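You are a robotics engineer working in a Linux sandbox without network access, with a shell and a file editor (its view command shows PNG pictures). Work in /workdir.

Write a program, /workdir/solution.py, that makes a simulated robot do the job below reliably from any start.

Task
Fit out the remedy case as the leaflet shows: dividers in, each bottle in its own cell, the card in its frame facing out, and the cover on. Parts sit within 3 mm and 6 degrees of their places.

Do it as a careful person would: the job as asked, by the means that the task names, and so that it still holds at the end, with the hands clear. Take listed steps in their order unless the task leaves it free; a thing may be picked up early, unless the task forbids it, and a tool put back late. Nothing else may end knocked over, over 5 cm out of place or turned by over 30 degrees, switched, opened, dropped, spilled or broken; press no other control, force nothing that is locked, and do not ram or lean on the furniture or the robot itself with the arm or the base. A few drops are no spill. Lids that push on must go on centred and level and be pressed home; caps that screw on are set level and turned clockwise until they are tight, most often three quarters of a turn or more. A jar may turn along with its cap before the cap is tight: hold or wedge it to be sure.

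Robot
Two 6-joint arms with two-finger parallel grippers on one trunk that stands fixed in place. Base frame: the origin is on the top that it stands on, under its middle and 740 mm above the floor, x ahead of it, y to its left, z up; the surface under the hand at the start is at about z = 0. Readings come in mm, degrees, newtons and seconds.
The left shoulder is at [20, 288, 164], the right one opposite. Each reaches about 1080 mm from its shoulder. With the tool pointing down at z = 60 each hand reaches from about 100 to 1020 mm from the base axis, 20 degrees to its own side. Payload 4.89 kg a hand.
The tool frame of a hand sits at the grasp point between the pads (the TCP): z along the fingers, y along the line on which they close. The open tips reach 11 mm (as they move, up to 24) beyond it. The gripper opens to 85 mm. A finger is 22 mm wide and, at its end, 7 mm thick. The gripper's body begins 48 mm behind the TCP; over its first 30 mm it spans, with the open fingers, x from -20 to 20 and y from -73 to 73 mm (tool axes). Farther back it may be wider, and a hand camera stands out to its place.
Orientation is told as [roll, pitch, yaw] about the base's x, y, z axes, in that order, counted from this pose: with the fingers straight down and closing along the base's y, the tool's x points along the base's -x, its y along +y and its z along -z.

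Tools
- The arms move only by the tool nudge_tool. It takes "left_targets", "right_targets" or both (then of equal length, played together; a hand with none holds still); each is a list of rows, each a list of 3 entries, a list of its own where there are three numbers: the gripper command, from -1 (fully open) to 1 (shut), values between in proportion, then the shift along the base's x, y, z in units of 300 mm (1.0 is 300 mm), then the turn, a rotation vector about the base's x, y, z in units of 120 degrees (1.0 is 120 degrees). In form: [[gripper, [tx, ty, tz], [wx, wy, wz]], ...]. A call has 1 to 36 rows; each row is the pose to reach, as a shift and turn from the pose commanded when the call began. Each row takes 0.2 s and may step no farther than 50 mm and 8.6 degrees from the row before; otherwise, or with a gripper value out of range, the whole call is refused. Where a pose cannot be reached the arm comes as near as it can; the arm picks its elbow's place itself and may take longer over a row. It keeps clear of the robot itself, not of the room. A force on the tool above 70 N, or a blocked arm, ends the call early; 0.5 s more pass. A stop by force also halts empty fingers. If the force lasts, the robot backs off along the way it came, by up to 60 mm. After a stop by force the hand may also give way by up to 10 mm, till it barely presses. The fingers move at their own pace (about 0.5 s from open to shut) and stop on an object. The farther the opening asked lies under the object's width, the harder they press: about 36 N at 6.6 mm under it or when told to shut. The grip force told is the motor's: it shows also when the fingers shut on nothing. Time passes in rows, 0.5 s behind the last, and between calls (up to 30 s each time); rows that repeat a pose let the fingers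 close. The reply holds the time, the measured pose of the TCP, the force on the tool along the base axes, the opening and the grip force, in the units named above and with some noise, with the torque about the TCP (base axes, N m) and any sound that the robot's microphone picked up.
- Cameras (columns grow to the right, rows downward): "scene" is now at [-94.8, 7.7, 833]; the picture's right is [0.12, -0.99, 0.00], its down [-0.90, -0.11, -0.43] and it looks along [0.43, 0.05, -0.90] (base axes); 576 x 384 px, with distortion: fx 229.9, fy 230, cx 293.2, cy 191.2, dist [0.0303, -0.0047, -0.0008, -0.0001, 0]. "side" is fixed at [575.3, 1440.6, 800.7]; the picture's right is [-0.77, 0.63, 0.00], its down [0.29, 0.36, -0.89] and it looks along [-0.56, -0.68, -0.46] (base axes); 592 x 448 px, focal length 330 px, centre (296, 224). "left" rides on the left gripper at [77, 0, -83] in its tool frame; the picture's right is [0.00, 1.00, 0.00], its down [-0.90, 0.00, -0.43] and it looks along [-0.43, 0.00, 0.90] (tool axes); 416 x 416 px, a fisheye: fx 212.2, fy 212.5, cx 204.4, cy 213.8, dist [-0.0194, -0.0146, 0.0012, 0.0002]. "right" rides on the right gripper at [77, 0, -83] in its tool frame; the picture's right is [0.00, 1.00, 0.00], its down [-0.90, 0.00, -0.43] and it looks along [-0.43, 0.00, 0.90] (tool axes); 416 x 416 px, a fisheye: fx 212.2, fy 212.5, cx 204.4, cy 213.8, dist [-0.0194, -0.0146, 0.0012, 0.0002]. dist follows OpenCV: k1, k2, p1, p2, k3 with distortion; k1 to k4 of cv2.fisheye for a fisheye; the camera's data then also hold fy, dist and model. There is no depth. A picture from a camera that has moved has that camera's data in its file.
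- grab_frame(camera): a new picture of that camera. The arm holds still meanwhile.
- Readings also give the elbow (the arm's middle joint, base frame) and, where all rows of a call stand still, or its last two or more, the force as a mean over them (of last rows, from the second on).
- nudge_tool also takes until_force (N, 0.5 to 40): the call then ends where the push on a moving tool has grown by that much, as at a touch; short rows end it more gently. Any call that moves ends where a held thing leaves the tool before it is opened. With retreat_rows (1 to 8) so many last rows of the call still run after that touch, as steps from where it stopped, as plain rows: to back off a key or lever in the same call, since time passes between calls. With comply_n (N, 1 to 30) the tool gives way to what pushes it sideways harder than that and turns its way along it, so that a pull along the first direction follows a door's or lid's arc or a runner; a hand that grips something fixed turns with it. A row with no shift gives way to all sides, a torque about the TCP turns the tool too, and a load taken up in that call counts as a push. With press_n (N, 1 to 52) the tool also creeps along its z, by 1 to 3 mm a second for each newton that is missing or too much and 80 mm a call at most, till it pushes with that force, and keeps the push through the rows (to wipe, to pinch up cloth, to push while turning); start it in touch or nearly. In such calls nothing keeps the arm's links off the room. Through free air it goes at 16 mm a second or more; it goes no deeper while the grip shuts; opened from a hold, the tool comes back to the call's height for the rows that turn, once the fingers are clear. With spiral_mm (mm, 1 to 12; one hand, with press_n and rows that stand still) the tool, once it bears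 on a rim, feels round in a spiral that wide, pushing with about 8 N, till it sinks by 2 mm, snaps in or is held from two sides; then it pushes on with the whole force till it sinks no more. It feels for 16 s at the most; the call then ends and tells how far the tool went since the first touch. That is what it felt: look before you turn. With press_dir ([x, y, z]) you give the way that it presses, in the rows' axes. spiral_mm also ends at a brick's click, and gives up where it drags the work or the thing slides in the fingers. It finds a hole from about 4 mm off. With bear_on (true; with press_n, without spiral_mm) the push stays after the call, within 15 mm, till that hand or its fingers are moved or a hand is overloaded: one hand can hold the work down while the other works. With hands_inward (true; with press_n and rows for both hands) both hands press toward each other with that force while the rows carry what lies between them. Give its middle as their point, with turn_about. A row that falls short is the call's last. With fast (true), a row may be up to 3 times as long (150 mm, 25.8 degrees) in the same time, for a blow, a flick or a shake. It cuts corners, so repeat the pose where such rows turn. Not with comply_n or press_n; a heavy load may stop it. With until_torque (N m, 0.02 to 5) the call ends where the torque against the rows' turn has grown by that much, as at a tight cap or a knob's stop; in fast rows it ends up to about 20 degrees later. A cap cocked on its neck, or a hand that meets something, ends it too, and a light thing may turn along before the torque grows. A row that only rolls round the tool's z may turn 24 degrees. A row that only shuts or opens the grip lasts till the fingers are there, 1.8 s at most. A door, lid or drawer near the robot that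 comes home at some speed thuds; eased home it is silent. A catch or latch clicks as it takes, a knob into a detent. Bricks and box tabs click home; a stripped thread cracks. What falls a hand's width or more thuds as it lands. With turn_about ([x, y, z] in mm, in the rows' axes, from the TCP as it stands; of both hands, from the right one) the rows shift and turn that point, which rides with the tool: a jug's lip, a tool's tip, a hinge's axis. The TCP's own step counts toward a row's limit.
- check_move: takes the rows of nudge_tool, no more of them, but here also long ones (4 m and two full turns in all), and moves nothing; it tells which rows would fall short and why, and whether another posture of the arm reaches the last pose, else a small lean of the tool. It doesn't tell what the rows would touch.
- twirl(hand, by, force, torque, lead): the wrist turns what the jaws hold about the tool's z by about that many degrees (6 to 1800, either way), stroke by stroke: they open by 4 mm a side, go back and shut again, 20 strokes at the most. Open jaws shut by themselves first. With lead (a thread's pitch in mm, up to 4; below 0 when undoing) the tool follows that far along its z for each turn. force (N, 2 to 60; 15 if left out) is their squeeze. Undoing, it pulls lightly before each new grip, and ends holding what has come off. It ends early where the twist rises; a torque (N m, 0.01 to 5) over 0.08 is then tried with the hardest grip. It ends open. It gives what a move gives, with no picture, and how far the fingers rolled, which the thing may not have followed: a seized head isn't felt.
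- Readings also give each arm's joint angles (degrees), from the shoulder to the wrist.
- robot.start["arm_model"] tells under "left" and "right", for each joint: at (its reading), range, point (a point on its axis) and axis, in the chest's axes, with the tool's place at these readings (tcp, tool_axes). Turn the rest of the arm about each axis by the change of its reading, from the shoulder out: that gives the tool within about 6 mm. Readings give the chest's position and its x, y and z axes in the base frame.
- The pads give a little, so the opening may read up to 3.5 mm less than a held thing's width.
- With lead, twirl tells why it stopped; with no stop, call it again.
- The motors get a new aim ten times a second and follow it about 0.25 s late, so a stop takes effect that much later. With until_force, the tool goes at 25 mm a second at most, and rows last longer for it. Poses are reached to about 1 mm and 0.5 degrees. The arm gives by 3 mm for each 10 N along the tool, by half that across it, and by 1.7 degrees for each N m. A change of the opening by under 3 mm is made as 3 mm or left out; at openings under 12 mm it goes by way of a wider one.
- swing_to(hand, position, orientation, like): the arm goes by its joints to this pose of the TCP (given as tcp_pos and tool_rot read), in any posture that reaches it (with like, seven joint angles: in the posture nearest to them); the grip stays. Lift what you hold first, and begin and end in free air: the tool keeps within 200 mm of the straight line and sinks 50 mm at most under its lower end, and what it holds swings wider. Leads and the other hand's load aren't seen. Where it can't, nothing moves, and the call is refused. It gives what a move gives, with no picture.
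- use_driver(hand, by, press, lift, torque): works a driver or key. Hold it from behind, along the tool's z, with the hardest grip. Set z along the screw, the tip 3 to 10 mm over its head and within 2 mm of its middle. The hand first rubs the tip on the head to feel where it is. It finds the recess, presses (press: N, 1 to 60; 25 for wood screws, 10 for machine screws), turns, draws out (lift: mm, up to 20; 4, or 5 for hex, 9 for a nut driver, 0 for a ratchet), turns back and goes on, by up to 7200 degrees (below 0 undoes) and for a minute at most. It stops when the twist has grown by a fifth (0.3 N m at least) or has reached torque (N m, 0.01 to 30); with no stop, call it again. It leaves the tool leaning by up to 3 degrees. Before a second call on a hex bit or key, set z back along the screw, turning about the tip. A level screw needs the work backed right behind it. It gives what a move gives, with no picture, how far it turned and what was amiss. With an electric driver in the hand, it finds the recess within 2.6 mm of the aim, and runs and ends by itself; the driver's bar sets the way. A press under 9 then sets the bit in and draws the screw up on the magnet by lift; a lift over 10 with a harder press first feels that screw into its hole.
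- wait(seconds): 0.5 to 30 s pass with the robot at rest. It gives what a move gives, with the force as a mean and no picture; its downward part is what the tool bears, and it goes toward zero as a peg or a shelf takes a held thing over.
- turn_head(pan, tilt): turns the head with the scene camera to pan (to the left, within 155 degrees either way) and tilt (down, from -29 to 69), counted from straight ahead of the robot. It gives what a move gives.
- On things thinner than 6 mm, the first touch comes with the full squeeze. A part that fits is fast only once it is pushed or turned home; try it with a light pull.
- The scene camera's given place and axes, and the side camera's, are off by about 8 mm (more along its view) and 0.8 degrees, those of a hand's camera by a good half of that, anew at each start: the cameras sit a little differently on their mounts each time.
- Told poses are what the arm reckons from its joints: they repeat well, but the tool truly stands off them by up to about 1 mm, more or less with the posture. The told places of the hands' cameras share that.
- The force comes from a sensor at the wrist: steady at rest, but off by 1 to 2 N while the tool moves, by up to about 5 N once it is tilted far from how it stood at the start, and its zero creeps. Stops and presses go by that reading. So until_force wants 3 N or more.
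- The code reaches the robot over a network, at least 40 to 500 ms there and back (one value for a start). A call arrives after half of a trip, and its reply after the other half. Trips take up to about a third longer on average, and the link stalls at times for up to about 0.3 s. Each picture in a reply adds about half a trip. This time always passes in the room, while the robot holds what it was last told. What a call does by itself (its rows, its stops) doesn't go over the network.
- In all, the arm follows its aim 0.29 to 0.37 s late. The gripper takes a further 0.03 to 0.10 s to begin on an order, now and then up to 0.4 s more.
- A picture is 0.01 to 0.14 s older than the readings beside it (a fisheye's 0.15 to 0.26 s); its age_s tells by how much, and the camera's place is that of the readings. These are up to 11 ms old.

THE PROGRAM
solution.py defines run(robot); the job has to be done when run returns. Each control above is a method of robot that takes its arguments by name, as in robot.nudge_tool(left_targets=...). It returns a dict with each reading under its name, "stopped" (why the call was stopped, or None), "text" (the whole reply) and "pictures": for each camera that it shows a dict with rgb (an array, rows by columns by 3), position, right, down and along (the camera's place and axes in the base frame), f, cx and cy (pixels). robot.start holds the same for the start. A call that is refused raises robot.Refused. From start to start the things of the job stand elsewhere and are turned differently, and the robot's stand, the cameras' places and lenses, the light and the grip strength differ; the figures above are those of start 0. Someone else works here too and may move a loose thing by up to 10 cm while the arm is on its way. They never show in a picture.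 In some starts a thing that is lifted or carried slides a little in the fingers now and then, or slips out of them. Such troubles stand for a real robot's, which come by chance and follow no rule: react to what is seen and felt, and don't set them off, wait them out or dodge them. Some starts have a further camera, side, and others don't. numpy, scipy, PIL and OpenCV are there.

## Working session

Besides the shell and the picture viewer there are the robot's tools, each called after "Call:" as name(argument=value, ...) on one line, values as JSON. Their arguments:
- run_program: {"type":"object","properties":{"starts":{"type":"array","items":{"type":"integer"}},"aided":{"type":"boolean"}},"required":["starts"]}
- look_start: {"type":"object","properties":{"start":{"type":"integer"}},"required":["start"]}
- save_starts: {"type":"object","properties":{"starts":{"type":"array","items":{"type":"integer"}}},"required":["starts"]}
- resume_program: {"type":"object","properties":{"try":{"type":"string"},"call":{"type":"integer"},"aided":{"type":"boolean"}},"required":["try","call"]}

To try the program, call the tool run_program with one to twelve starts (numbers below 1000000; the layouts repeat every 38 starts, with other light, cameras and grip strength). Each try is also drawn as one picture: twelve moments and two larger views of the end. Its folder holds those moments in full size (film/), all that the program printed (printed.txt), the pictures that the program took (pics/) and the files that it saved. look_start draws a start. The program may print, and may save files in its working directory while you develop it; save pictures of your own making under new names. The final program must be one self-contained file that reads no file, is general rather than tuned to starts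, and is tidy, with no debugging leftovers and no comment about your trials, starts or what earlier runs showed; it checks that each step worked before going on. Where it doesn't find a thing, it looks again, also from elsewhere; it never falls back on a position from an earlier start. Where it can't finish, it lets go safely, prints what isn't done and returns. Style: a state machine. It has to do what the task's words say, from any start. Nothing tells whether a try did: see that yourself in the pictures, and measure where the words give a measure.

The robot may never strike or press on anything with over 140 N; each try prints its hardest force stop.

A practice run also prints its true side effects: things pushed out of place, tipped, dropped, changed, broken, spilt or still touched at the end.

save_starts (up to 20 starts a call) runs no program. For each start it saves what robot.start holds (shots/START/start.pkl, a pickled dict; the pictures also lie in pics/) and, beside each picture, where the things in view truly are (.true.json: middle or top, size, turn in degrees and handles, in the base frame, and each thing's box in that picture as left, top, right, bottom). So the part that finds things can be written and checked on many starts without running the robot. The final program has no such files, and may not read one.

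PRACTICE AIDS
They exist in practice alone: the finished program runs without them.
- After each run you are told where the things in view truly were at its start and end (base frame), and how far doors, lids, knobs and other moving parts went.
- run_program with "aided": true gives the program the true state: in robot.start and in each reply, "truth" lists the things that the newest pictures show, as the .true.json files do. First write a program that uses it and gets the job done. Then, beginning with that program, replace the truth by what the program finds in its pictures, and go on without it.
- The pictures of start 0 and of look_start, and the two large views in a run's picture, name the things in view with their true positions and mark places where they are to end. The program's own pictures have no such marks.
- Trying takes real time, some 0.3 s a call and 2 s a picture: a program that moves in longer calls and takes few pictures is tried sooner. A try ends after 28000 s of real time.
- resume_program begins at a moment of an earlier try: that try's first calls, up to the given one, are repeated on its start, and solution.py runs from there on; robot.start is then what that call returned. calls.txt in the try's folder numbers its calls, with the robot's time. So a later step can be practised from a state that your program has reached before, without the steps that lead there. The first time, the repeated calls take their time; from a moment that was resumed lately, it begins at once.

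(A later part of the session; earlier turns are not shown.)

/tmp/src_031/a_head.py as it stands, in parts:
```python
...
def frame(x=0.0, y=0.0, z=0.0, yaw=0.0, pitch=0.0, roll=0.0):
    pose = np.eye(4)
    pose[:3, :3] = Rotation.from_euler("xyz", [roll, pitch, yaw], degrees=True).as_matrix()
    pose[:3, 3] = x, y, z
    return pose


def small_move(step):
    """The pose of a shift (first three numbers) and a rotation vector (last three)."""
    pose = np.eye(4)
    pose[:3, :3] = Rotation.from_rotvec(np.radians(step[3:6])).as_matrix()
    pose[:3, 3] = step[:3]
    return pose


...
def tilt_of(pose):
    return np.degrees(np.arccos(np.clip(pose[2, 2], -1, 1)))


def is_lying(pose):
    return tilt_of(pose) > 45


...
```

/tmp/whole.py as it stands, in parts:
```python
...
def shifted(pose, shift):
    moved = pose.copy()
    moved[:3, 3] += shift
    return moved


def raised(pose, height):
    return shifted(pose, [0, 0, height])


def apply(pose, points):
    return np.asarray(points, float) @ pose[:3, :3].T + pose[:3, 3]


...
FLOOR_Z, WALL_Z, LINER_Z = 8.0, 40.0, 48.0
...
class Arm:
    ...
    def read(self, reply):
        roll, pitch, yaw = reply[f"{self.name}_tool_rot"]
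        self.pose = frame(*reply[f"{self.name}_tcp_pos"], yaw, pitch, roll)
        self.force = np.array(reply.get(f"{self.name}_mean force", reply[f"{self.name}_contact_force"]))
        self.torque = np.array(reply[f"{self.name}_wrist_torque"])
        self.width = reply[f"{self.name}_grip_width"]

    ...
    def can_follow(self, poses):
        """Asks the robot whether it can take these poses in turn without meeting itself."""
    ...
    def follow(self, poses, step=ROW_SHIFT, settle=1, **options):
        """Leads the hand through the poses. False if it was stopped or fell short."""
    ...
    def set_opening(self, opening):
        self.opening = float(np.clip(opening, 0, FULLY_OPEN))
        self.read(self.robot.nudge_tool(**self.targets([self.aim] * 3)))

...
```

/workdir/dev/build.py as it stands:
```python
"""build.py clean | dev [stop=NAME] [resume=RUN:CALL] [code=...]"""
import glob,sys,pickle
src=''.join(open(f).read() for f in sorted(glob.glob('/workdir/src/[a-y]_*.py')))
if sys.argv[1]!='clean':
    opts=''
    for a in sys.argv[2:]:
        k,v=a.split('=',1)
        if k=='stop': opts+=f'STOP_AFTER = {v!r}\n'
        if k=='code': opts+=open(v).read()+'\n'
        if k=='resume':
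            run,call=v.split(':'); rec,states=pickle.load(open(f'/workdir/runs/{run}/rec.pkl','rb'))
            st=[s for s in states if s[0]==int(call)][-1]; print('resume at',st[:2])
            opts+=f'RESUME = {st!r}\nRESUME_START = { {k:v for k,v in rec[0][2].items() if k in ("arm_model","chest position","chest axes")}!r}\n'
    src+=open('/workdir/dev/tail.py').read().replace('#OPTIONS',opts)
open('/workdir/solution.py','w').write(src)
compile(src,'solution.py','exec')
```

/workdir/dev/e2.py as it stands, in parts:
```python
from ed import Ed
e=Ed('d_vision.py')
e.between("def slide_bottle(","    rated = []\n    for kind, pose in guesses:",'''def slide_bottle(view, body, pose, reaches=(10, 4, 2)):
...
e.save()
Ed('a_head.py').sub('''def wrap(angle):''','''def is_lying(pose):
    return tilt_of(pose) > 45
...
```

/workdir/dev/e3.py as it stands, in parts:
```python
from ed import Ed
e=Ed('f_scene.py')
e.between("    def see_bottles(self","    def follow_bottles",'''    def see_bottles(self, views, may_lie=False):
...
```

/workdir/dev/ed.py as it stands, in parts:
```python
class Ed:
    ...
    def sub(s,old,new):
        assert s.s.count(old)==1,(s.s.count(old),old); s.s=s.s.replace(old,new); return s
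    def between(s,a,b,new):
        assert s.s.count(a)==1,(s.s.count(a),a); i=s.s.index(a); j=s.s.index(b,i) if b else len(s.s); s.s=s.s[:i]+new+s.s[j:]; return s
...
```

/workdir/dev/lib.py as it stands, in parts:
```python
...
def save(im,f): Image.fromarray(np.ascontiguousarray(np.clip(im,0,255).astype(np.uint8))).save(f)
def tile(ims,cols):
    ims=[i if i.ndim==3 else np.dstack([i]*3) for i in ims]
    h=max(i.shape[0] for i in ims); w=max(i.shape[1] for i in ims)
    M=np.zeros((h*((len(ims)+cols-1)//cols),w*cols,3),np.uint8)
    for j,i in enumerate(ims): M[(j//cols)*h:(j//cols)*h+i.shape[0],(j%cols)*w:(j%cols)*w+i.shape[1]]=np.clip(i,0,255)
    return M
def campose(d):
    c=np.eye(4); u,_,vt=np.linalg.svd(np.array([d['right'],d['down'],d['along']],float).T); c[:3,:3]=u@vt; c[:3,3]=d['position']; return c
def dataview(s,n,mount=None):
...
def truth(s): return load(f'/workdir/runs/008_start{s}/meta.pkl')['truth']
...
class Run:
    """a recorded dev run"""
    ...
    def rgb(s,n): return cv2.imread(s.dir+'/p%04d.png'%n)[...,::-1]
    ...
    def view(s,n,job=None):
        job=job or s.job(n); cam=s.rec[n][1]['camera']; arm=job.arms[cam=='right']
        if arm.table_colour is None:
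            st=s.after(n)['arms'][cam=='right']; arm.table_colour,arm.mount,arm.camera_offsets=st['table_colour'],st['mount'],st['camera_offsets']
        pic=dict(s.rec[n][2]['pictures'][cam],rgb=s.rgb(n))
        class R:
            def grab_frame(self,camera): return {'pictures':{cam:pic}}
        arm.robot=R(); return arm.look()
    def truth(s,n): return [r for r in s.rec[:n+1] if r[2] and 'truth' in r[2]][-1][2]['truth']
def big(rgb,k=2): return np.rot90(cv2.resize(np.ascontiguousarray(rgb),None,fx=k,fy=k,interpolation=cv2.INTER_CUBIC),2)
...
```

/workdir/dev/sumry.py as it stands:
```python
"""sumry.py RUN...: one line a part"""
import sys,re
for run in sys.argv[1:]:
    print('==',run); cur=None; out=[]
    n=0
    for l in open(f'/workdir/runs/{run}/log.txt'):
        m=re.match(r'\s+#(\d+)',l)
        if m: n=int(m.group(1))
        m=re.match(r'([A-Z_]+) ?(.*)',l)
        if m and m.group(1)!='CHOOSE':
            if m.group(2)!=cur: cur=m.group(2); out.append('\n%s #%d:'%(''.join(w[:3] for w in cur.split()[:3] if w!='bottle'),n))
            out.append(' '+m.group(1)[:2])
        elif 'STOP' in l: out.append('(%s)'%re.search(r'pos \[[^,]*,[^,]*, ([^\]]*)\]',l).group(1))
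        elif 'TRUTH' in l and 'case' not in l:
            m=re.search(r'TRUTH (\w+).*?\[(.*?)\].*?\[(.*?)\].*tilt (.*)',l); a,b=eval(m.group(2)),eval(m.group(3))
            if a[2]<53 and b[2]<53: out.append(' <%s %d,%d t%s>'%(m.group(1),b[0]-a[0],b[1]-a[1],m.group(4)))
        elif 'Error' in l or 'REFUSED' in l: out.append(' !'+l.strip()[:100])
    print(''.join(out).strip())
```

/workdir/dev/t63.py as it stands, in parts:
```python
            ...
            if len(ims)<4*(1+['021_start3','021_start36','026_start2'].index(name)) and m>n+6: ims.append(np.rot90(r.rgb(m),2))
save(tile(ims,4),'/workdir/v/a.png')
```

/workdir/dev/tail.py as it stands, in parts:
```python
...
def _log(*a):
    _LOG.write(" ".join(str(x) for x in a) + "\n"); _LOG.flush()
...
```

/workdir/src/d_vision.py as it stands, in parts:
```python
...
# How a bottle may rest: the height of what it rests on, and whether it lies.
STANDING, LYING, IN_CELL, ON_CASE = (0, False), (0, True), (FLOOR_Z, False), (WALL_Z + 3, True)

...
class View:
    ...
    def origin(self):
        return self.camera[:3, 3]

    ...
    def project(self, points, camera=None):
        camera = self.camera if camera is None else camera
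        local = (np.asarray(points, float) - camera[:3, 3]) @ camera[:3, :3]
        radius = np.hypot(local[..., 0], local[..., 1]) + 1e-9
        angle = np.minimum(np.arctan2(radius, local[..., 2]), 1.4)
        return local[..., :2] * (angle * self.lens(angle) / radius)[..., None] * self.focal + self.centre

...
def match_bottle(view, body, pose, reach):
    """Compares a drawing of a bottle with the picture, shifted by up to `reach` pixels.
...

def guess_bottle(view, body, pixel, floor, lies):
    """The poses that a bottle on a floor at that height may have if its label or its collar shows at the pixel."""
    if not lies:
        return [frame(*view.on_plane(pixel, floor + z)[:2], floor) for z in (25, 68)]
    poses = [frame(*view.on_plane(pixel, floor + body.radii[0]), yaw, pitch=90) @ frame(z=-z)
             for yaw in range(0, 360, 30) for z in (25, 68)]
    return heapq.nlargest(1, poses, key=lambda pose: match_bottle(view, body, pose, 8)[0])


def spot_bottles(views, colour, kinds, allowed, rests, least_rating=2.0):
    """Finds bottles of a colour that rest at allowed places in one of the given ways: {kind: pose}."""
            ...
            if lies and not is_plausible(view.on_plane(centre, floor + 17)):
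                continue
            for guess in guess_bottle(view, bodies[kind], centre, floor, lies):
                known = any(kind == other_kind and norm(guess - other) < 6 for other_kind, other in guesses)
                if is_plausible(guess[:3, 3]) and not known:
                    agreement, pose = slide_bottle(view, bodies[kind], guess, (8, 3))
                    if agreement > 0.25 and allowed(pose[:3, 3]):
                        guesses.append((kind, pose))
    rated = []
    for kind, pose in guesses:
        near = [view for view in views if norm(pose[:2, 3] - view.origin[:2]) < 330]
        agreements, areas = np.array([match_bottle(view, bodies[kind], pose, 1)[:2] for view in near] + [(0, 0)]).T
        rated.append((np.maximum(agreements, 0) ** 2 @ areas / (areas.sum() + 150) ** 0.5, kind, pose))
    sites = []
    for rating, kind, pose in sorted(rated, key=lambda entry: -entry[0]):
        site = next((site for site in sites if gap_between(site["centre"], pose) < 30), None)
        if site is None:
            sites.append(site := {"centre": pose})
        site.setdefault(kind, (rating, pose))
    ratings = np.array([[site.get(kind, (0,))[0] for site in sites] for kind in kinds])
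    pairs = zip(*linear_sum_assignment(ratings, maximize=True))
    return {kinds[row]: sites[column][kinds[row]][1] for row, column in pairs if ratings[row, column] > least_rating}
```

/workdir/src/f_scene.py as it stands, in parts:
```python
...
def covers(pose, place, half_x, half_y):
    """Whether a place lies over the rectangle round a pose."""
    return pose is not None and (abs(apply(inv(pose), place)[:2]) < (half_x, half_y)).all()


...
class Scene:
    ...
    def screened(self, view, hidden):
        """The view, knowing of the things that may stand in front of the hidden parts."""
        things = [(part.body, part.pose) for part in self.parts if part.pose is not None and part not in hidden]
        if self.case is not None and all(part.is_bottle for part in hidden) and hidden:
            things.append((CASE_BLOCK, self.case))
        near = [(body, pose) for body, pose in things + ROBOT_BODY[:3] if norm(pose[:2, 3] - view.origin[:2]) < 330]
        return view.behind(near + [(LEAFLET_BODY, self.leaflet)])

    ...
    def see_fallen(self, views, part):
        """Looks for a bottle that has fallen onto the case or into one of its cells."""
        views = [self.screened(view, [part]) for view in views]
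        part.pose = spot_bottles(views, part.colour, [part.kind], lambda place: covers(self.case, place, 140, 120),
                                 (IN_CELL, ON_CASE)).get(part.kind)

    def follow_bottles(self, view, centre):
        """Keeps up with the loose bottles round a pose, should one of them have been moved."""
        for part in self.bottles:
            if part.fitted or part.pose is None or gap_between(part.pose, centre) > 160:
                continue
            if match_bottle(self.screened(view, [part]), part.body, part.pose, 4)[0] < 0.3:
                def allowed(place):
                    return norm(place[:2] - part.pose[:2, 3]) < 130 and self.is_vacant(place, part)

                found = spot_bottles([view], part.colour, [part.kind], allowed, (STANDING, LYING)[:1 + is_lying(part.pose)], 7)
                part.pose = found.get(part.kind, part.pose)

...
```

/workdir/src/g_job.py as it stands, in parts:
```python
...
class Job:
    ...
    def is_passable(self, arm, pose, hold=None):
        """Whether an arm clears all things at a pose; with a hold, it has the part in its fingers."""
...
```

```bash
cd /workdir; cat > dev/drop6.py <<'E'
# test hook: lets some bottles fall over the case, to practise the recovery
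_DROP = {"yellow dropper bottle", "green spray bottle", "blue spray bottle", "green pill bottle"}
_hover = Job.hover
def _dropping_hover(self):
    ok = _hover(self)
    if not ok or self.part.name not in _DROP: return ok
    _DROP.discard(self.part.name); arm = self.arm
    rng = np.random.default_rng(int(abs(self.scene.case[0, 3]) * 10) + len(_DROP))
    for _ in range(10):
        pose = shifted(arm.aim, [*rng.uniform(-35, 35, 2), 0])
        if self.is_passable(arm, pose, self.hold) and arm.can_follow([pose]): arm.follow([pose]); break
    arm.set_opening(self.part.width + 16); arm.follow([raised(arm.aim, 30)]); arm.set_opening(0)
    _log("     DROPPED", self.part.name, [(t["name"][:6], np.round(apply(inv(self.scene.case), t["centre"])).tolist(), t["tilt"]) for t in arm.robot.grab_frame(camera=arm.name)["truth"] if t["tilt"] > 2])
    return False
Job.hover = _dropping_hover
E
python3 dev/build.py dev code=dev/drop6.py
```

```text
(no output)
```

Call:
run_program(starts=[39,40,41,43,52,54], aided=true)

```text
start 39: the program ran to its end; ended at 656 s after 327 calls; force stops 0; side effects: none; picture: runs/032_start39/film.png
truly, at the start (base frame, mm): walnut remedy case middle [262.0, 201.0, 24.0], turned -90.0 degrees; long divider middle [375.0, 415.0, 22.0], turned -104.0 degrees; long divider middle [410.0, 406.0, 22.0], turned -104.0 degrees; short divider middle [270.0, 441.0, 22.0], turned -104.0 degrees; short divider middle [305.0, 432.0, 22.0], turned -104.0 degrees; short divider middle [340.0, 424.0, 22.0], turned -104.0 degrees; yarrow dropper bottle middle [241.0, 51.0, 52.0], turned 78.0 degrees; arnica dropper bottle middle [80.0, 145.0, 52.0], turned 28.0 degrees; valerian dropper bottle middle [368.0, -35.0, 52.0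], turned -110.0 degrees; nettle dropper bottle middle [303.0, -154.0, 52.0], turned 2.0 degrees; sage spray bottle middle [128.0, 23.0, 47.0], turned -147.0 degrees; chamomile spray bottle middle [86.0, -119.0, 47.0], turned -13.0 degrees; hawthorn spray bottle middle [96.0, -40.0, 47.0], turned 51.0 degrees; juniper spray bottle middle [247.0, -45.0, 47.0], turned 115.0 degrees; skullcap pill bottle middle [140.0, 263.0, 35.0], turned -158.0 degrees; fennel pill bottle middle [24.0, 227.0, 35.0], turned 62.0 degrees
truly, at the end (base frame, mm): walnut remedy case middle [256.0, 203.0, 24.0], turned -90.0 degrees; long divider middle [238.0, 203.0, 24.0], turned 90.0 degrees; long divider middle [282.0, 203.0, 24.0], turned -90.0 degrees; short divider middle [260.0, 247.0, 24.0], turned 180.0 degrees; short divider middle [260.0, 158.0, 24.0], turned 180.0 degrees; short divider middle [260.0, 203.0, 24.0], turned 180.0 degrees; yarrow dropper bottle middle [305.0, 269.0, 60.0], turned 123.0 degrees; arnica dropper bottle middle [261.0, 224.0, 52.0], turned 111.0 degrees; valerian dropper bottle middle [368.0, -35.0, 52.0], turned -110.0 degrees; nettle dropper bottle middle [303.0, -154.0, 52.0], turned 2.0 degrees; sage spray bottle middle [128.0, 23.0, 47.0], turned -147.0 degrees; chamomile spray bottle middle [86.0, -119.0, 47.0], turned -13.0 degrees; hawthorn spray bottle middle [96.0, -40.0, 47.0], turned 51.0 degrees; juniper spray bottle middle [247.0, -45.0, 47.0], turned 115.0 degrees; skullcap pill bottle middle [140.0, 263.0, 35.0], turned -158.0 degrees; fennel pill bottle middle [24.0, 227.0, 35.0], turned 62.0 degrees
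Not done: yellow dropper bottle, blue dropper bottle, green dropper bottle, green spray bottle, yellow spray bottle, red spray bottle, blue spray bottle, blue pill bottle, green pill bottle, yellow pill bottle, red pill bottle, card, cover
calls 327 real 991 cpu 112 tries 1111119000000000000

start 40: the program ran to its end; ended at 708 s after 368 calls; force stops 0; side effects: none; picture: runs/032_start40/film.png
truly, at the start (base frame, mm): walnut remedy case middle [310.0, 159.0, 24.0], turned -87.0 degrees; long divider middle [317.0, 377.0, 22.0], turned -75.0 degrees; long divider middle [352.0, 386.0, 22.0], turned -75.0 degrees; short divider middle [213.0, 349.0, 22.0], turned -75.0 degrees; short divider middle [248.0, 359.0, 22.0], turned -75.0 degrees; short divider middle [282.0, 368.0, 22.0], turned -75.0 degrees; yarrow dropper bottle middle [121.0, -242.0, 52.0], turned -17.0 degrees; arnica dropper bottle middle [332.0, 4.0, 52.0], turned -177.0 degrees; valerian dropper bottle middle [407.0, -227.0, 52.0], turned -176.0 degrees; nettle dropper bottle middle [477.0, -197.0, 52.0], turned -34.0 degrees; sage spray bottle middle [366.0, -67.0, 47.0], turned -168.0 degrees; chamomile spray bottle middle [295.0, -123.0, 47.0], turned 154.0 degrees; hawthorn spray bottle middle [226.0, -22.0, 47.0], turned -7.0 degrees; juniper spray bottle middle [223.0, -133.0, 47.0], turned 120.0 degrees; skullcap pill bottle middle [139.0, -137.0, 35.0], turned -17.0 degrees; fennel pill bottle middle [165.0, 203.0, 35.0], turned -173.0 degrees
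truly, at the end (base frame, mm): walnut remedy case middle [311.0, 158.0, 24.0], turned -86.0 degrees; long divider middle [293.0, 156.0, 24.0], turned -86.0 degrees; long divider middle [337.0, 160.0, 24.0], turned 94.0 degrees; short divider middle [312.0, 202.0, 24.0], turned -176.0 degrees; short divider middle [317.0, 114.0, 24.0], turned 4.0 degrees; short divider middle [315.0, 158.0, 24.0], turned 4.0 degrees; yarrow dropper bottle middle [354.0, 225.0, 60.0], turned -12.0 degrees; arnica dropper bottle middle [336.0, 151.0, 92.0], turned -173.0 degrees; valerian dropper bottle middle [407.0, -227.0, 52.0], turned -176.0 degrees; nettle dropper bottle middle [477.0, -197.0, 52.0], turned -34.0 degrees; sage spray bottle middle [366.0, -67.0, 47.0], turned -168.0 degrees; chamomile spray bottle middle [295.0, -123.0, 47.0], turned 154.0 degrees; hawthorn spray bottle middle [226.0, -22.0, 47.0], turned -7.0 degrees; juniper spray bottle middle [223.0, -133.0, 47.0], turned 120.0 degrees; skullcap pill bottle middle [139.0, -137.0, 35.0], turned -17.0 degrees; fennel pill bottle middle [165.0, 203.0, 35.0], turned -173.0 degrees
Not done: yellow dropper bottle, blue dropper bottle, green dropper bottle, green spray bottle, yellow spray bottle, red spray bottle, blue spray bottle, blue pill bottle, green pill bottle, yellow pill bottle, red pill bottle, card, cover
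calls 368 real 1089 cpu 134 tries 1111119000000000000

start 41: the program ran to its end; ended at 1595 s after 757 calls; force stops 0; side effects: none; picture: runs/032_start41/film.png
truly, at the start (base frame, mm): walnut remedy case middle [191.0, 196.0, 24.0], turned -179.0 degrees; long divider middle [356.0, 410.0, 22.0], turned -93.0 degrees; long divider middle [392.0, 408.0, 22.0], turned -93.0 degrees; short divider middle [248.0, 416.0, 22.0], turned -93.0 degrees; short divider middle [284.0, 414.0, 22.0], turned -93.0 degrees; short divider middle [320.0, 412.0, 22.0], turned -93.0 degrees; yarrow dropper bottle middle [390.0, 43.0, 52.0], turned -15.0 degrees; arnica dropper bottle middle [322.0, -242.0, 52.0], turned -112.0 degrees; valerian dropper bottle middle [96.0, -134.0, 52.0], turned 21.0 degrees; nettle dropper bottle middle [462.0, -143.0, 52.0], turned 25.0 degrees; sage spray bottle middle [125.0, 44.0, 47.0], turned -117.0 degrees; chamomile spray bottle middle [314.0, 64.0, 47.0], turned 103.0 degrees; hawthorn spray bottle middle [328.0, -146.0, 47.0], turned -6.0 degrees; juniper spray bottle middle [477.0, 4.0, 47.0], turned -45.0 degrees; skullcap pill bottle middle [460.0, -76.0, 35.0], turned 125.0 degrees; fennel pill bottle middle [323.0, -40.0, 35.0], turned -127.0 degrees
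truly, at the end (base frame, mm): walnut remedy case middle [185.0, 198.0, 24.0], turned -178.0 degrees; long divider middle [185.0, 217.0, 24.0], turned -178.0 degrees; long divider middle [186.0, 173.0, 24.0], turned -178.0 degrees; short divider middle [229.0, 196.0, 24.0], turned -88.0 degrees; short divider middle [141.0, 193.0, 24.0], turned 92.0 degrees; short divider middle [185.0, 194.0, 24.0], turned 92.0 degrees; yarrow dropper bottle middle [252.0, 152.0, 60.0], turned 2.0 degrees; arnica dropper bottle middle [225.0, 28.0, 17.0], turned -18.0 degrees; valerian dropper bottle middle [164.0, 149.0, 60.0], turned 22.0 degrees; nettle dropper bottle middle [120.0, 149.0, 60.0], turned 44.0 degrees; sage spray bottle middle [236.0, 221.0, 87.0], turned -110.0 degrees; chamomile spray bottle middle [314.0, 64.0, 47.0], turned 103.0 degrees; hawthorn spray bottle middle [328.0, -146.0, 47.0], turned -6.0 degrees; juniper spray bottle middle [477.0, 4.0, 47.0], turned -45.0 degrees; skullcap pill bottle middle [460.0, -76.0, 35.0], turned 125.0 degrees; fennel pill bottle middle [323.0, -40.0, 35.0], turned -127.0 degrees
Not done: yellow dropper bottle, green spray bottle, yellow spray bottle, red spray bottle, blue spray bottle, blue pill bottle, green pill bottle, yellow pill bottle, red pill bottle, card, cover
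calls 757 real 2046 cpu 231 tries 1311113119000000000

start 43: the program ran to its end; ended at 794 s after 376 calls; force stops 0; side effects: none; picture: runs/032_start43/film.png
truly, at the start (base frame, mm): walnut remedy case middle [230.0, 67.0, 24.0], turned 76.0 degrees; long divider middle [475.0, 261.0, 22.0], turned -110.0 degrees; long divider middle [509.0, 249.0, 22.0], turned -110.0 degrees; short divider middle [374.0, 298.0, 22.0], turned -110.0 degrees; short divider middle [408.0, 286.0, 22.0], turned -110.0 degrees; short divider middle [442.0, 273.0, 22.0], turned -110.0 degrees; yarrow dropper bottle middle [486.0, -151.0, 52.0], turned 78.0 degrees; arnica dropper bottle middle [119.0, -88.0, 52.0], turned -101.0 degrees; valerian dropper bottle middle [245.0, -221.0, 52.0], turned -56.0 degrees; nettle dropper bottle middle [239.0, -110.0, 52.0], turned 104.0 degrees; sage spray bottle middle [378.0, -276.0, 47.0], turned -10.0 degrees; chamomile spray bottle middle [429.0, -140.0, 47.0], turned -79.0 degrees; hawthorn spray bottle middle [279.0, -302.0, 47.0], turned -89.0 degrees; juniper spray bottle middle [315.0, -80.0, 47.0], turned -4.0 degrees; skullcap pill bottle middle [380.0, -39.0, 35.0], turned -12.0 degrees; fennel pill bottle middle [318.0, -194.0, 35.0], turned 145.0 degrees
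truly, at the end (base frame, mm): walnut remedy case middle [225.0, 67.0, 24.0], turned 77.0 degrees; long divider middle [243.0, 63.0, 24.0], turned 77.0 degrees; long divider middle [201.0, 73.0, 24.0], turned -103.0 degrees; short divider middle [211.0, 25.0, 24.0], turned 167.0 degrees; short divider middle [232.0, 111.0, 24.0], turned 167.0 degrees; short divider middle [222.0, 68.0, 24.0], turned -13.0 degrees; yarrow dropper bottle middle [163.0, 16.0, 60.0], turned 125.0 degrees; arnica dropper bottle middle [214.0, 20.0, 61.0], turned -177.0 degrees; valerian dropper bottle middle [245.0, -221.0, 52.0], turned -56.0 degrees; nettle dropper bottle middle [239.0, -110.0, 52.0], turned 104.0 degrees; sage spray bottle middle [378.0, -276.0, 47.0], turned -10.0 degrees; chamomile spray bottle middle [429.0, -140.0, 47.0], turned -79.0 degrees; hawthorn spray bottle middle [279.0, -302.0, 47.0], turned -89.0 degrees; juniper spray bottle middle [315.0, -80.0, 47.0], turned -4.0 degrees; skullcap pill bottle middle [380.0, -39.0, 35.0], turned -12.0 degrees; fennel pill bottle middle [318.0, -194.0, 35.0], turned 145.0 degrees
Not done: yellow dropper bottle, blue dropper bottle, green dropper bottle, green spray bottle, yellow spray bottle, red spray bottle, blue spray bottle, blue pill bottle, green pill bottle, yellow pill bottle, red pill bottle, card, cover
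calls 376 real 1132 cpu 149 tries 3111119000000000000

start 52: the program ran to its end; ended at 1984 s after 845 calls; force stops 0; side effects: none; picture: runs/032_start52/film.png
truly, at the start (base frame, mm): walnut remedy case middle [221.0, 179.0, 24.0], turned -16.0 degrees; long divider middle [325.0, 422.0, 22.0], turned -68.0 degrees; long divider middle [358.0, 436.0, 22.0], turned -68.0 degrees; short divider middle [225.0, 381.0, 22.0], turned -68.0 degrees; short divider middle [258.0, 395.0, 22.0], turned -68.0 degrees; short divider middle [291.0, 409.0, 22.0], turned -68.0 degrees; yarrow dropper bottle middle [408.0, -93.0, 52.0], turned -75.0 degrees; arnica dropper bottle middle [417.0, -2.0, 52.0], turned -108.0 degrees; valerian dropper bottle middle [253.0, -1.0, 52.0], turned 169.0 degrees; nettle dropper bottle middle [362.0, -155.0, 52.0], turned 101.0 degrees; sage spray bottle middle [593.0, -131.0, 47.0], turned 7.0 degrees; chamomile spray bottle middle [408.0, -232.0, 47.0], turned 21.0 degrees; hawthorn spray bottle middle [56.0, -120.0, 47.0], turned 79.0 degrees; juniper spray bottle middle [547.0, 1.0, 47.0], turned -2.0 degrees; skullcap pill bottle middle [463.0, -117.0, 35.0], turned -87.0 degrees; fennel pill bottle middle [527.0, -115.0, 35.0], turned 78.0 degrees
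truly, at the end (base frame, mm): walnut remedy case middle [218.0, 183.0, 24.0], turned -16.0 degrees; long divider middle [213.0, 166.0, 24.0], turned 164.0 degrees; long divider middle [225.0, 207.0, 24.0], turned 164.0 degrees; short divider middle [177.0, 199.0, 24.0], turned -106.0 degrees; short divider middle [261.0, 174.0, 24.0], turned 74.0 degrees; short divider middle [219.0, 186.0, 24.0], turned 74.0 degrees; yarrow dropper bottle middle [167.0, 247.0, 60.0], turned -46.0 degrees; arnica dropper bottle middle [211.0, 235.0, 60.0], turned 110.0 degrees; valerian dropper bottle middle [253.0, 222.0, 60.0], turned 137.0 degrees; nettle dropper bottle middle [298.0, 212.0, 60.0], turned 106.0 degrees; sage spray bottle middle [147.0, 171.0, 50.0], turned -68.0 degrees; chamomile spray bottle middle [197.0, 192.0, 55.0], turned 80.0 degrees; hawthorn spray bottle middle [240.0, 180.0, 55.0], turned 48.0 degrees; juniper spray bottle middle [281.0, 167.0, 55.0], turned -35.0 degrees; skullcap pill bottle middle [359.0, 281.0, 35.0], turned -43.0 degrees; fennel pill bottle middle [527.0, -115.0, 35.0], turned 78.0 degrees
Not done: green spray bottle, blue pill bottle, green pill bottle, yellow pill bottle, red pill bottle, card, cover
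calls 845 real 3084 cpu 705 tries 1111115113119900000

start 54: the program ran to its end; ended at 1667 s after 938 calls; force stops 0; side effects: none; picture: runs/032_start54/film.png
truly, at the start (base frame, mm): walnut remedy case middle [191.0, 73.0, 24.0], turned 160.0 degrees; long divider middle [445.0, 299.0, 22.0], turned -90.0 degrees; long divider middle [481.0, 299.0, 22.0], turned -90.0 degrees; short divider middle [337.0, 298.0, 22.0], turned -90.0 degrees; short divider middle [373.0, 299.0, 22.0], turned -90.0 degrees; short divider middle [409.0, 299.0, 22.0], turned -90.0 degrees; yarrow dropper bottle middle [351.0, -129.0, 52.0], turned 58.0 degrees; arnica dropper bottle middle [444.0, -117.0, 52.0], turned -56.0 degrees; valerian dropper bottle middle [80.0, -150.0, 52.0], turned -71.0 degrees; nettle dropper bottle middle [253.0, -120.0, 52.0], turned -174.0 degrees; sage spray bottle middle [325.0, -336.0, 47.0], turned 0.0 degrees; chamomile spray bottle middle [509.0, -130.0, 47.0], turned 12.0 degrees; hawthorn spray bottle middle [323.0, -241.0, 47.0], turned 38.0 degrees; juniper spray bottle middle [354.0, 23.0, 47.0], turned -6.0 degrees; skullcap pill bottle middle [480.0, -223.0, 35.0], turned 41.0 degrees; fennel pill bottle middle [379.0, -328.0, 35.0], turned -176.0 degrees
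truly, at the end (base frame, mm): walnut remedy case middle [183.0, 68.0, 24.0], turned 160.0 degrees; long divider middle [189.0, 85.0, 24.0], turned 160.0 degrees; long divider middle [174.0, 44.0, 24.0], turned 160.0 degrees; short divider middle [223.0, 49.0, 24.0], turned -110.0 degrees; short divider middle [140.0, 80.0, 24.0], turned -110.0 degrees; short divider middle [182.0, 64.0, 24.0], turned -110.0 degrees; yarrow dropper bottle middle [229.0, 0.0, 60.0], turned 53.0 degrees; arnica dropper bottle middle [161.0, 2.0, 68.0], turned -65.0 degrees; valerian dropper bottle middle [147.0, 30.0, 60.0], turned 14.0 degrees; nettle dropper bottle middle [106.0, 45.0, 60.0], turned -14.0 degrees; sage spray bottle middle [244.0, 42.0, 55.0], turned 178.0 degrees; chamomile spray bottle middle [203.0, 56.0, 55.0], turned 82.0 degrees; hawthorn spray bottle middle [160.0, 72.0, 55.0], turned 48.0 degrees; juniper spray bottle middle [120.0, 86.0, 55.0], turned 156.0 degrees; skullcap pill bottle middle [259.0, 83.0, 43.0], turned 81.0 degrees; fennel pill bottle middle [218.0, 97.0, 43.0], turned -119.0 degrees
Not done: yellow dropper bottle, card, cover
calls 938 real 2318 cpu 242 tries 1111119116115151100
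```

```bash
cd /workdir; grep -h DROPPED runs/032*/log.txt | cut -c1-200; python3 dev/sumry.py $(ls runs | grep ^032) | grep -Ev '^[a-z0-9]+ #[0-9]+: AP GR CA IN(\([0-9.]+\))+ RE CH$|#0: SU$' | cut -c1-260; cd dev; cat > t65.py <<'E'
from lib import *
ims=[]
for d in sorted(glob.glob('/workdir/runs/032*')):
    r=Run(os.path.basename(d)); L=open(d+'/log.txt').read().split('\n'); n=0
    import re
    for l in L:
        m=re.match(r'\s+#(\d+)',l)
        if m: n=int(m.group(1))
        if 'DROPPED' in l:
            pics=[m for m in range(n+1,min(n+45,len(r.rec))) if r.rec[m][0]=='grab_frame'][:9]
            job=r.job(pics[-1]); c=apply(job.scene.case,[0,0,50])
            m=min(pics,key=lambda m:norm(np.array(list(r.rec[m][2]['pictures'].values())[0]['position'])[:2]-c[:2]-[-60,0]))
            v=r.view(m); p=v.project(c[None])[0].astype(int)
            im=cv2.copyMakeBorder(r.rgb(m).copy(),80,80,80,80,0)[p[1]:p[1]+160,p[0]:p[0]+160]
            im=np.ascontiguousarray(big(im,2)); cv2.putText(im,'%s #%d %s'%(d[-2:],n,l.split()[1]+l.split()[2]),(2,14),0,0.5,(255,255,255)); ims.append(im)
save(tile(ims,5),'/workdir/v/a.png')
E
python3 t65.py
```

```text
     DROPPED yellow dropper bottle [('arnica', [-21.0, 2.0, 52.0], 105)]
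     DROPPED yellow dropper bottle []
     DROPPED yellow dropper bottle [('arnica', [-34.0, 168.0, 17.0], 90)]
     DROPPED green spray bottle [('arnica', [-34.0, 168.0, 17.0], 90)]
     DROPPED yellow dropper bottle []
     DROPPED yellow dropper bottle [('arnica', [8.0, 129.0, 17.0], 90)]
     DROPPED green spray bottle [('sage s', [-65.0, -34.0, 51.0], 147)]
     DROPPED blue spray bottle [('sage s', [-65.0, -34.0, 51.0], 147), ('junipe', [61.0, -16.0, 56.0], 90)]
     DROPPED yellow dropper bottle []
     DROPPED green spray bottle [('sage s', [-154.0, 23.0, 16.0], 90)]
     DROPPED blue spray bottle [('arnica', [-2.0, 66.0, 68.0], 63), ('sage s', [-154.0, 23.0, 16.0], 90), ('junipe', [83.0, -61.0, 64.0], 65)]
     DROPPED green pill bottle [('arnica', [-2.0, 66.0, 68.0], 63), ('sage s', [-154.0, 23.0, 16.0], 90), ('fennel', [-27.0, -129.0, 18.0], 90)]
== 032_start39
yeldro #190: AP GR CA RE SE AP GR AP GR AP GR AP GR AP GR AP GR AP GR AP GR AP GR AP GR FI
== 032_start40
yeldro #207: AP GR CA RE SE AP SE AP GR(108.1) AP GR AP GR AP GR AP GR AP GR AP GR AP GR AP GR FI
== 032_start41
londiv2 #81: AP GR CA(153.1) RE SE AP GR CA IN(83.5)(43.4) RE CH
yeldro #246: AP GR CA RE SE AP SE
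grespr #358: AP GR CA RE SE AP SE AP SE AP SE AP SE AP SE AP SE AP SE AP SE AP SE AP SE FI
== 032_start43
londiv1 #48: AP GR CA(111.5) RE SE AP GR CA IN(83.0)(43.0) RE CH
yeldro #237: AP GR CA RE SE AP GR AP GR AP GR AP GR AP GR AP GR AP GR AP GR AP GR AP GR FI
== 032_start52
yeldro #195: AP GR CA RE SE AP GR SE(33.9) <arnica 0,0 t90> <arnica 6,3 t90> <arnica -2,-1 t90> AP GR SE(87.6) AP GR CA IN(92.9) RE CH
grespr #329: AP GR CA RE SE AP SE
bluspr #441: AP GR CA RE SE AP SE AP SE AP AP GR SE(35.5) <juniper 1,0 t90> AP GR SE AP GR SE(86.0) AP GR CA IN(94.5) RE CH
blupil #651: AP GR SE(79.0) AP GR SE(78.2) AP GR SE(78.4) AP GR SE(78.9) AP GR SE(78.8) AP GR SE(78.6) AP GR SE(78.7) AP GR SE(78.8) AP GR SE(78.7) AP GR SE(78.7) AP GR SE(78.8) AP GR SE(79.1) FI
== 032_start54
yeldro #190: AP GR CA RE CH SE AP GR SE AP SE AP SE AP SE AP GR SE AP SE
grespr #471: AP GR CA RE SE AP SE
bluspr #580: AP GR CA RE SE AP GR SE(44.1) <juniper 0,4 t90> AP GR SE(89.0) AP GR CA IN(95.0) RE CH
grepil #697: AP GR CA RE SE AP GR SE(33.7) <fennel 0,0 t90> AP GR SE(80.5) AP GR CA IN(86.7) RE CH
yeldro #831: AP SE
grespr #859: AP GR SE(33.0) <sage 0,0 t90> AP GR SE(88.8) AP GR CA IN(94.4) RE CH
yeldro #908: AP SE FI
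```

View /workdir/v/a.png

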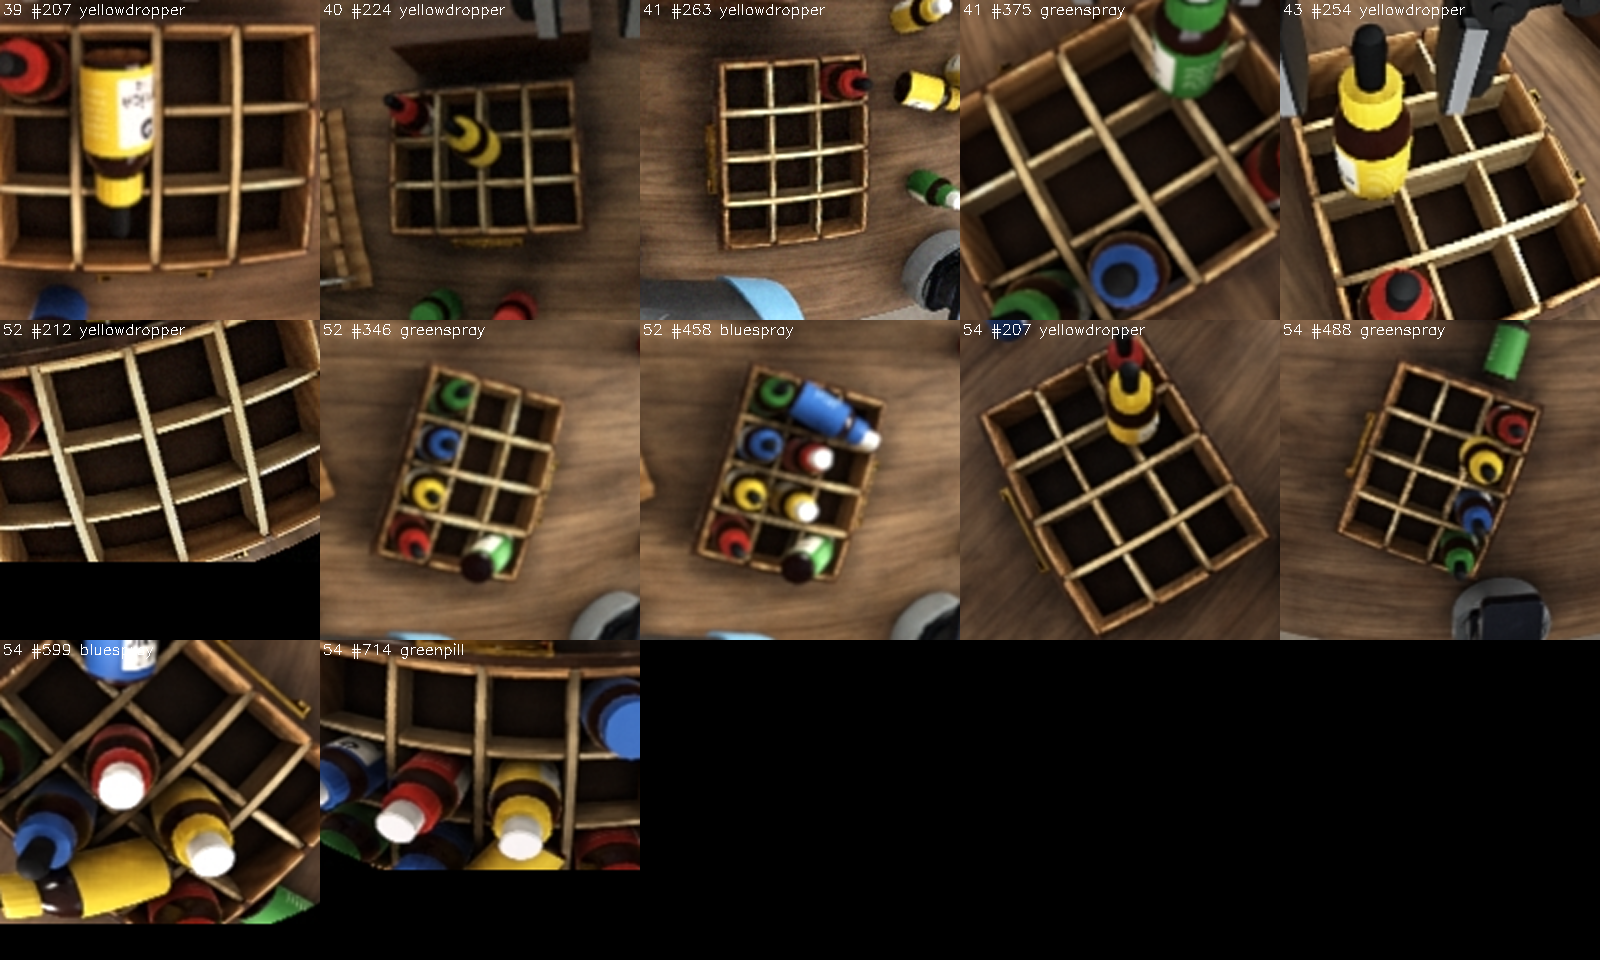

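```bash
cd /workdir/dev; python3 - <<'E'
from ed import Ed
e=Ed('d_vision.py')
e.sub('''STANDING, LYING, IN_CELL, ON_CASE = (0, False), (0, True), (FLOOR_Z, False), (WALL_Z + 3, True)''',
'''STANDING, LYING = (0, False), (0, True)
AT_CASE = [(FLOOR_Z, False), (WALL_Z, False), (WALL_Z + 3, True)]''')
e.between('''    rated = []
    for kind, pose in guesses:''','''    sites = []''','''    rated = [(rate_bottle(views, bodies[kind], pose), kind, pose) for kind, pose in guesses]
''')
e.sub('''def guess_bottle(view''','''def rate_bottle(views, body, pose):
    """How well a bottle at this pose matches all the views from nearby."""
    near = [view for view in views if norm(pose[:2, 3] - view.origin[:2]) < 330]
    agreements, areas = np.array([match_bottle(view, body, pose, 1)[:2] for view in near] + [(0, 0)]).T
    return np.maximum(agreements, 0) ** 2 @ areas / (areas.sum() + 150) ** 0.5


def settle_bottle(views, body, pose):
    """Shifts and tilts a bottle freely to where it matches the views best."""
    middle = pose @ frame(z=35)
    for size in (12, 12, 12, 6, 6, 6, 3, 3, 3):
        steps = np.r_[np.zeros((1, 6)), size * np.eye(6)[:5], -size * np.eye(6)[:5]]
        middle = max((middle @ small_move(step) for step in steps),
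                     key=lambda option: rate_bottle(views, body, option @ frame(z=-35)))
    if not is_lying(middle):
        return frame(*middle[:3, 3]) @ frame(z=-35)
    return frame(*middle[:3, 3], np.degrees(np.arctan2(middle[1, 2], middle[0, 2])), tilt_of(middle)) @ frame(z=-35)


def guess_bottle(view''')
e.save()
Ed('a_head.py').sub('return tilt_of(pose) > 45','return tilt_of(pose) > 20').save()
e=Ed('f_scene.py')
e.between('''        part.pose = spot_bottles(views, part.colour, [part.kind], lambda place: covers(self.case''','''    def follow_bottles''','''        pose = spot_bottles(views, part.colour, [part.kind], lambda place: covers(self.case, place, 140, 120), AT_CASE).get(part.kind)
        part.pose = None if pose is None else settle_bottle(views, part.body, pose)

''')
e.save()
E
cat > t66.py <<'E'
from lib import *
CASES=[('032_start39',207,'arnica'),('032_start40',224,'arnica'),('032_start41',375,'sage'),('032_start43',254,'arnica'),('032_start52',346,'sage'),('032_start52',458,'juniper'),('032_start54',207,'arnica'),('032_start54',599,'juniper'),('032_start54',835,'arnica'),('026_start2',653,'ginger')]
def one(c):
    name,n,nm=c; r=Run(name); s=[s for s in r.states if s[0]>=n and s[1]=='search'][0]
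    pics=[m for m in range(s[0]+1,s[0]+45) if r.rec[m][0]=='grab_frame'][:8]
    job=r.job(pics[0]); sc=job.scene; views=[r.view(m) for m in pics]; part=job.part; part.pose=None
    t=time.time(); sc.see_fallen(views,part); t=time.time()-t
    tr=[t for m in pics for t in r.truth(m) if t['name'].startswith(nm)]
    mid={'dropper':51.5,'spray':46.5,'pill':34.5}[part.kind]
    if part.pose is None: return name,n,'not found'
    return '%s %d %s est %s tilt %.0f rating %.1f  %.0fs truth %s'%(name,n,part.name,apply(part.pose,[0,0,mid]),tilt_of(part.pose),rate_bottle([sc.screened(v,[part]) for v in views],part.body,part.pose),t,[(x['centre'],x['tilt']) for x in tr[:1]])
if __name__=='__main__':
    from multiprocessing import Pool
    for x in Pool(2).map(one,CASES,1): print(x)
E
python3 t66.py
```

```text
multiprocessing.pool.RemoteTraceback: 
"""
Traceback (most recent call last):
  File "/workdir/dev/t66.py", line 5, in one
    pics=[m for m in range(s[0]+1,s[0]+45) if r.rec[m][0]=='grab_frame'][:8]
                                              ~~~~~^^^
IndexError: list index out of range
"""

The above exception was the direct cause of the following exception:

Traceback (most recent call last):
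  File "/workdir/dev/t66.py", line 14, in <module>
    for x in Pool(2).map(one,CASES,1): print(x)
             ~~~~~~~~~~~^^^^^^^^^^^^^
IndexError: list index out of range
```

```bash
cd /workdir; wc -l src/*; cat dev/t66.py; cat dev/build.py
```

```text
  197 src/a_head.py
  142 src/b_parts.py
   41 src/c_gripper.py
  391 src/d_vision.py
  151 src/e_arm.py
  215 src/f_scene.py
  678 src/g_job.py
 1815 total
from lib import *
CASES=[('032_start39',207,'arnica'),('032_start40',224,'arnica'),('032_start41',375,'sage'),('032_start43',254,'arnica'),('032_start52',346,'sage'),('032_start52',458,'juniper'),('032_start54',207,'arnica'),('032_start54',599,'juniper'),('032_start54',835,'arnica'),('026_start2',653,'ginger')]
def one(c):
    name,n,nm=c; r=Run(name); s=[s for s in r.states if s[0]>=n and s[1]=='search'][0]
    pics=[m for m in range(s[0]+1,s[0]+45) if r.rec[m][0]=='grab_frame'][:8]
    job=r.job(pics[0]); sc=job.scene; views=[r.view(m) for m in pics]; part=job.part; part.pose=None
    t=time.time(); sc.see_fallen(views,part); t=time.time()-t
    tr=[t for m in pics for t in r.truth(m) if t['name'].startswith(nm)]
    mid={'dropper':51.5,'spray':46.5,'pill':34.5}[part.kind]
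    if part.pose is None: return name,n,'not found'
    return '%s %d %s est %s tilt %.0f rating %.1f  %.0fs truth %s'%(name,n,part.name,apply(part.pose,[0,0,mid]),tilt_of(part.pose),rate_bottle([sc.screened(v,[part]) for v in views],part.body,part.pose),t,[(x['centre'],x['tilt']) for x in tr[:1]])
if __name__=='__main__':
    from multiprocessing import Pool
    for x in Pool(2).map(one,CASES,1): print(x)
"""build.py clean | dev [stop=NAME] [resume=RUN:CALL] [code=...]"""
import glob,sys,pickle
src=''.join(open(f).read() for f in sorted(glob.glob('/workdir/src/[a-y]_*.py')))
if sys.argv[1]!='clean':
    opts=''
    for a in sys.argv[2:]:
        k,v=a.split('=',1)
        if k=='stop': opts+=f'STOP_AFTER = {v!r}\n'
        if k=='code': opts+=open(v).read()+'\n'
        if k=='resume':
            run,call=v.split(':'); rec,states=pickle.load(open(f'/workdir/runs/{run}/rec.pkl','rb'))
            st=[s for s in states if s[0]==int(call)][-1]; print('resume at',st[:2])
            opts+=f'RESUME = {st!r}\nRESUME_START = { {k:v for k,v in rec[0][2].items() if k in ("arm_model","chest position","chest axes")}!r}\n'
    src+=open('/workdir/dev/tail.py').read().replace('#OPTIONS',opts)
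open('/workdir/solution.py','w').write(src)
compile(src,'solution.py','exec')
```

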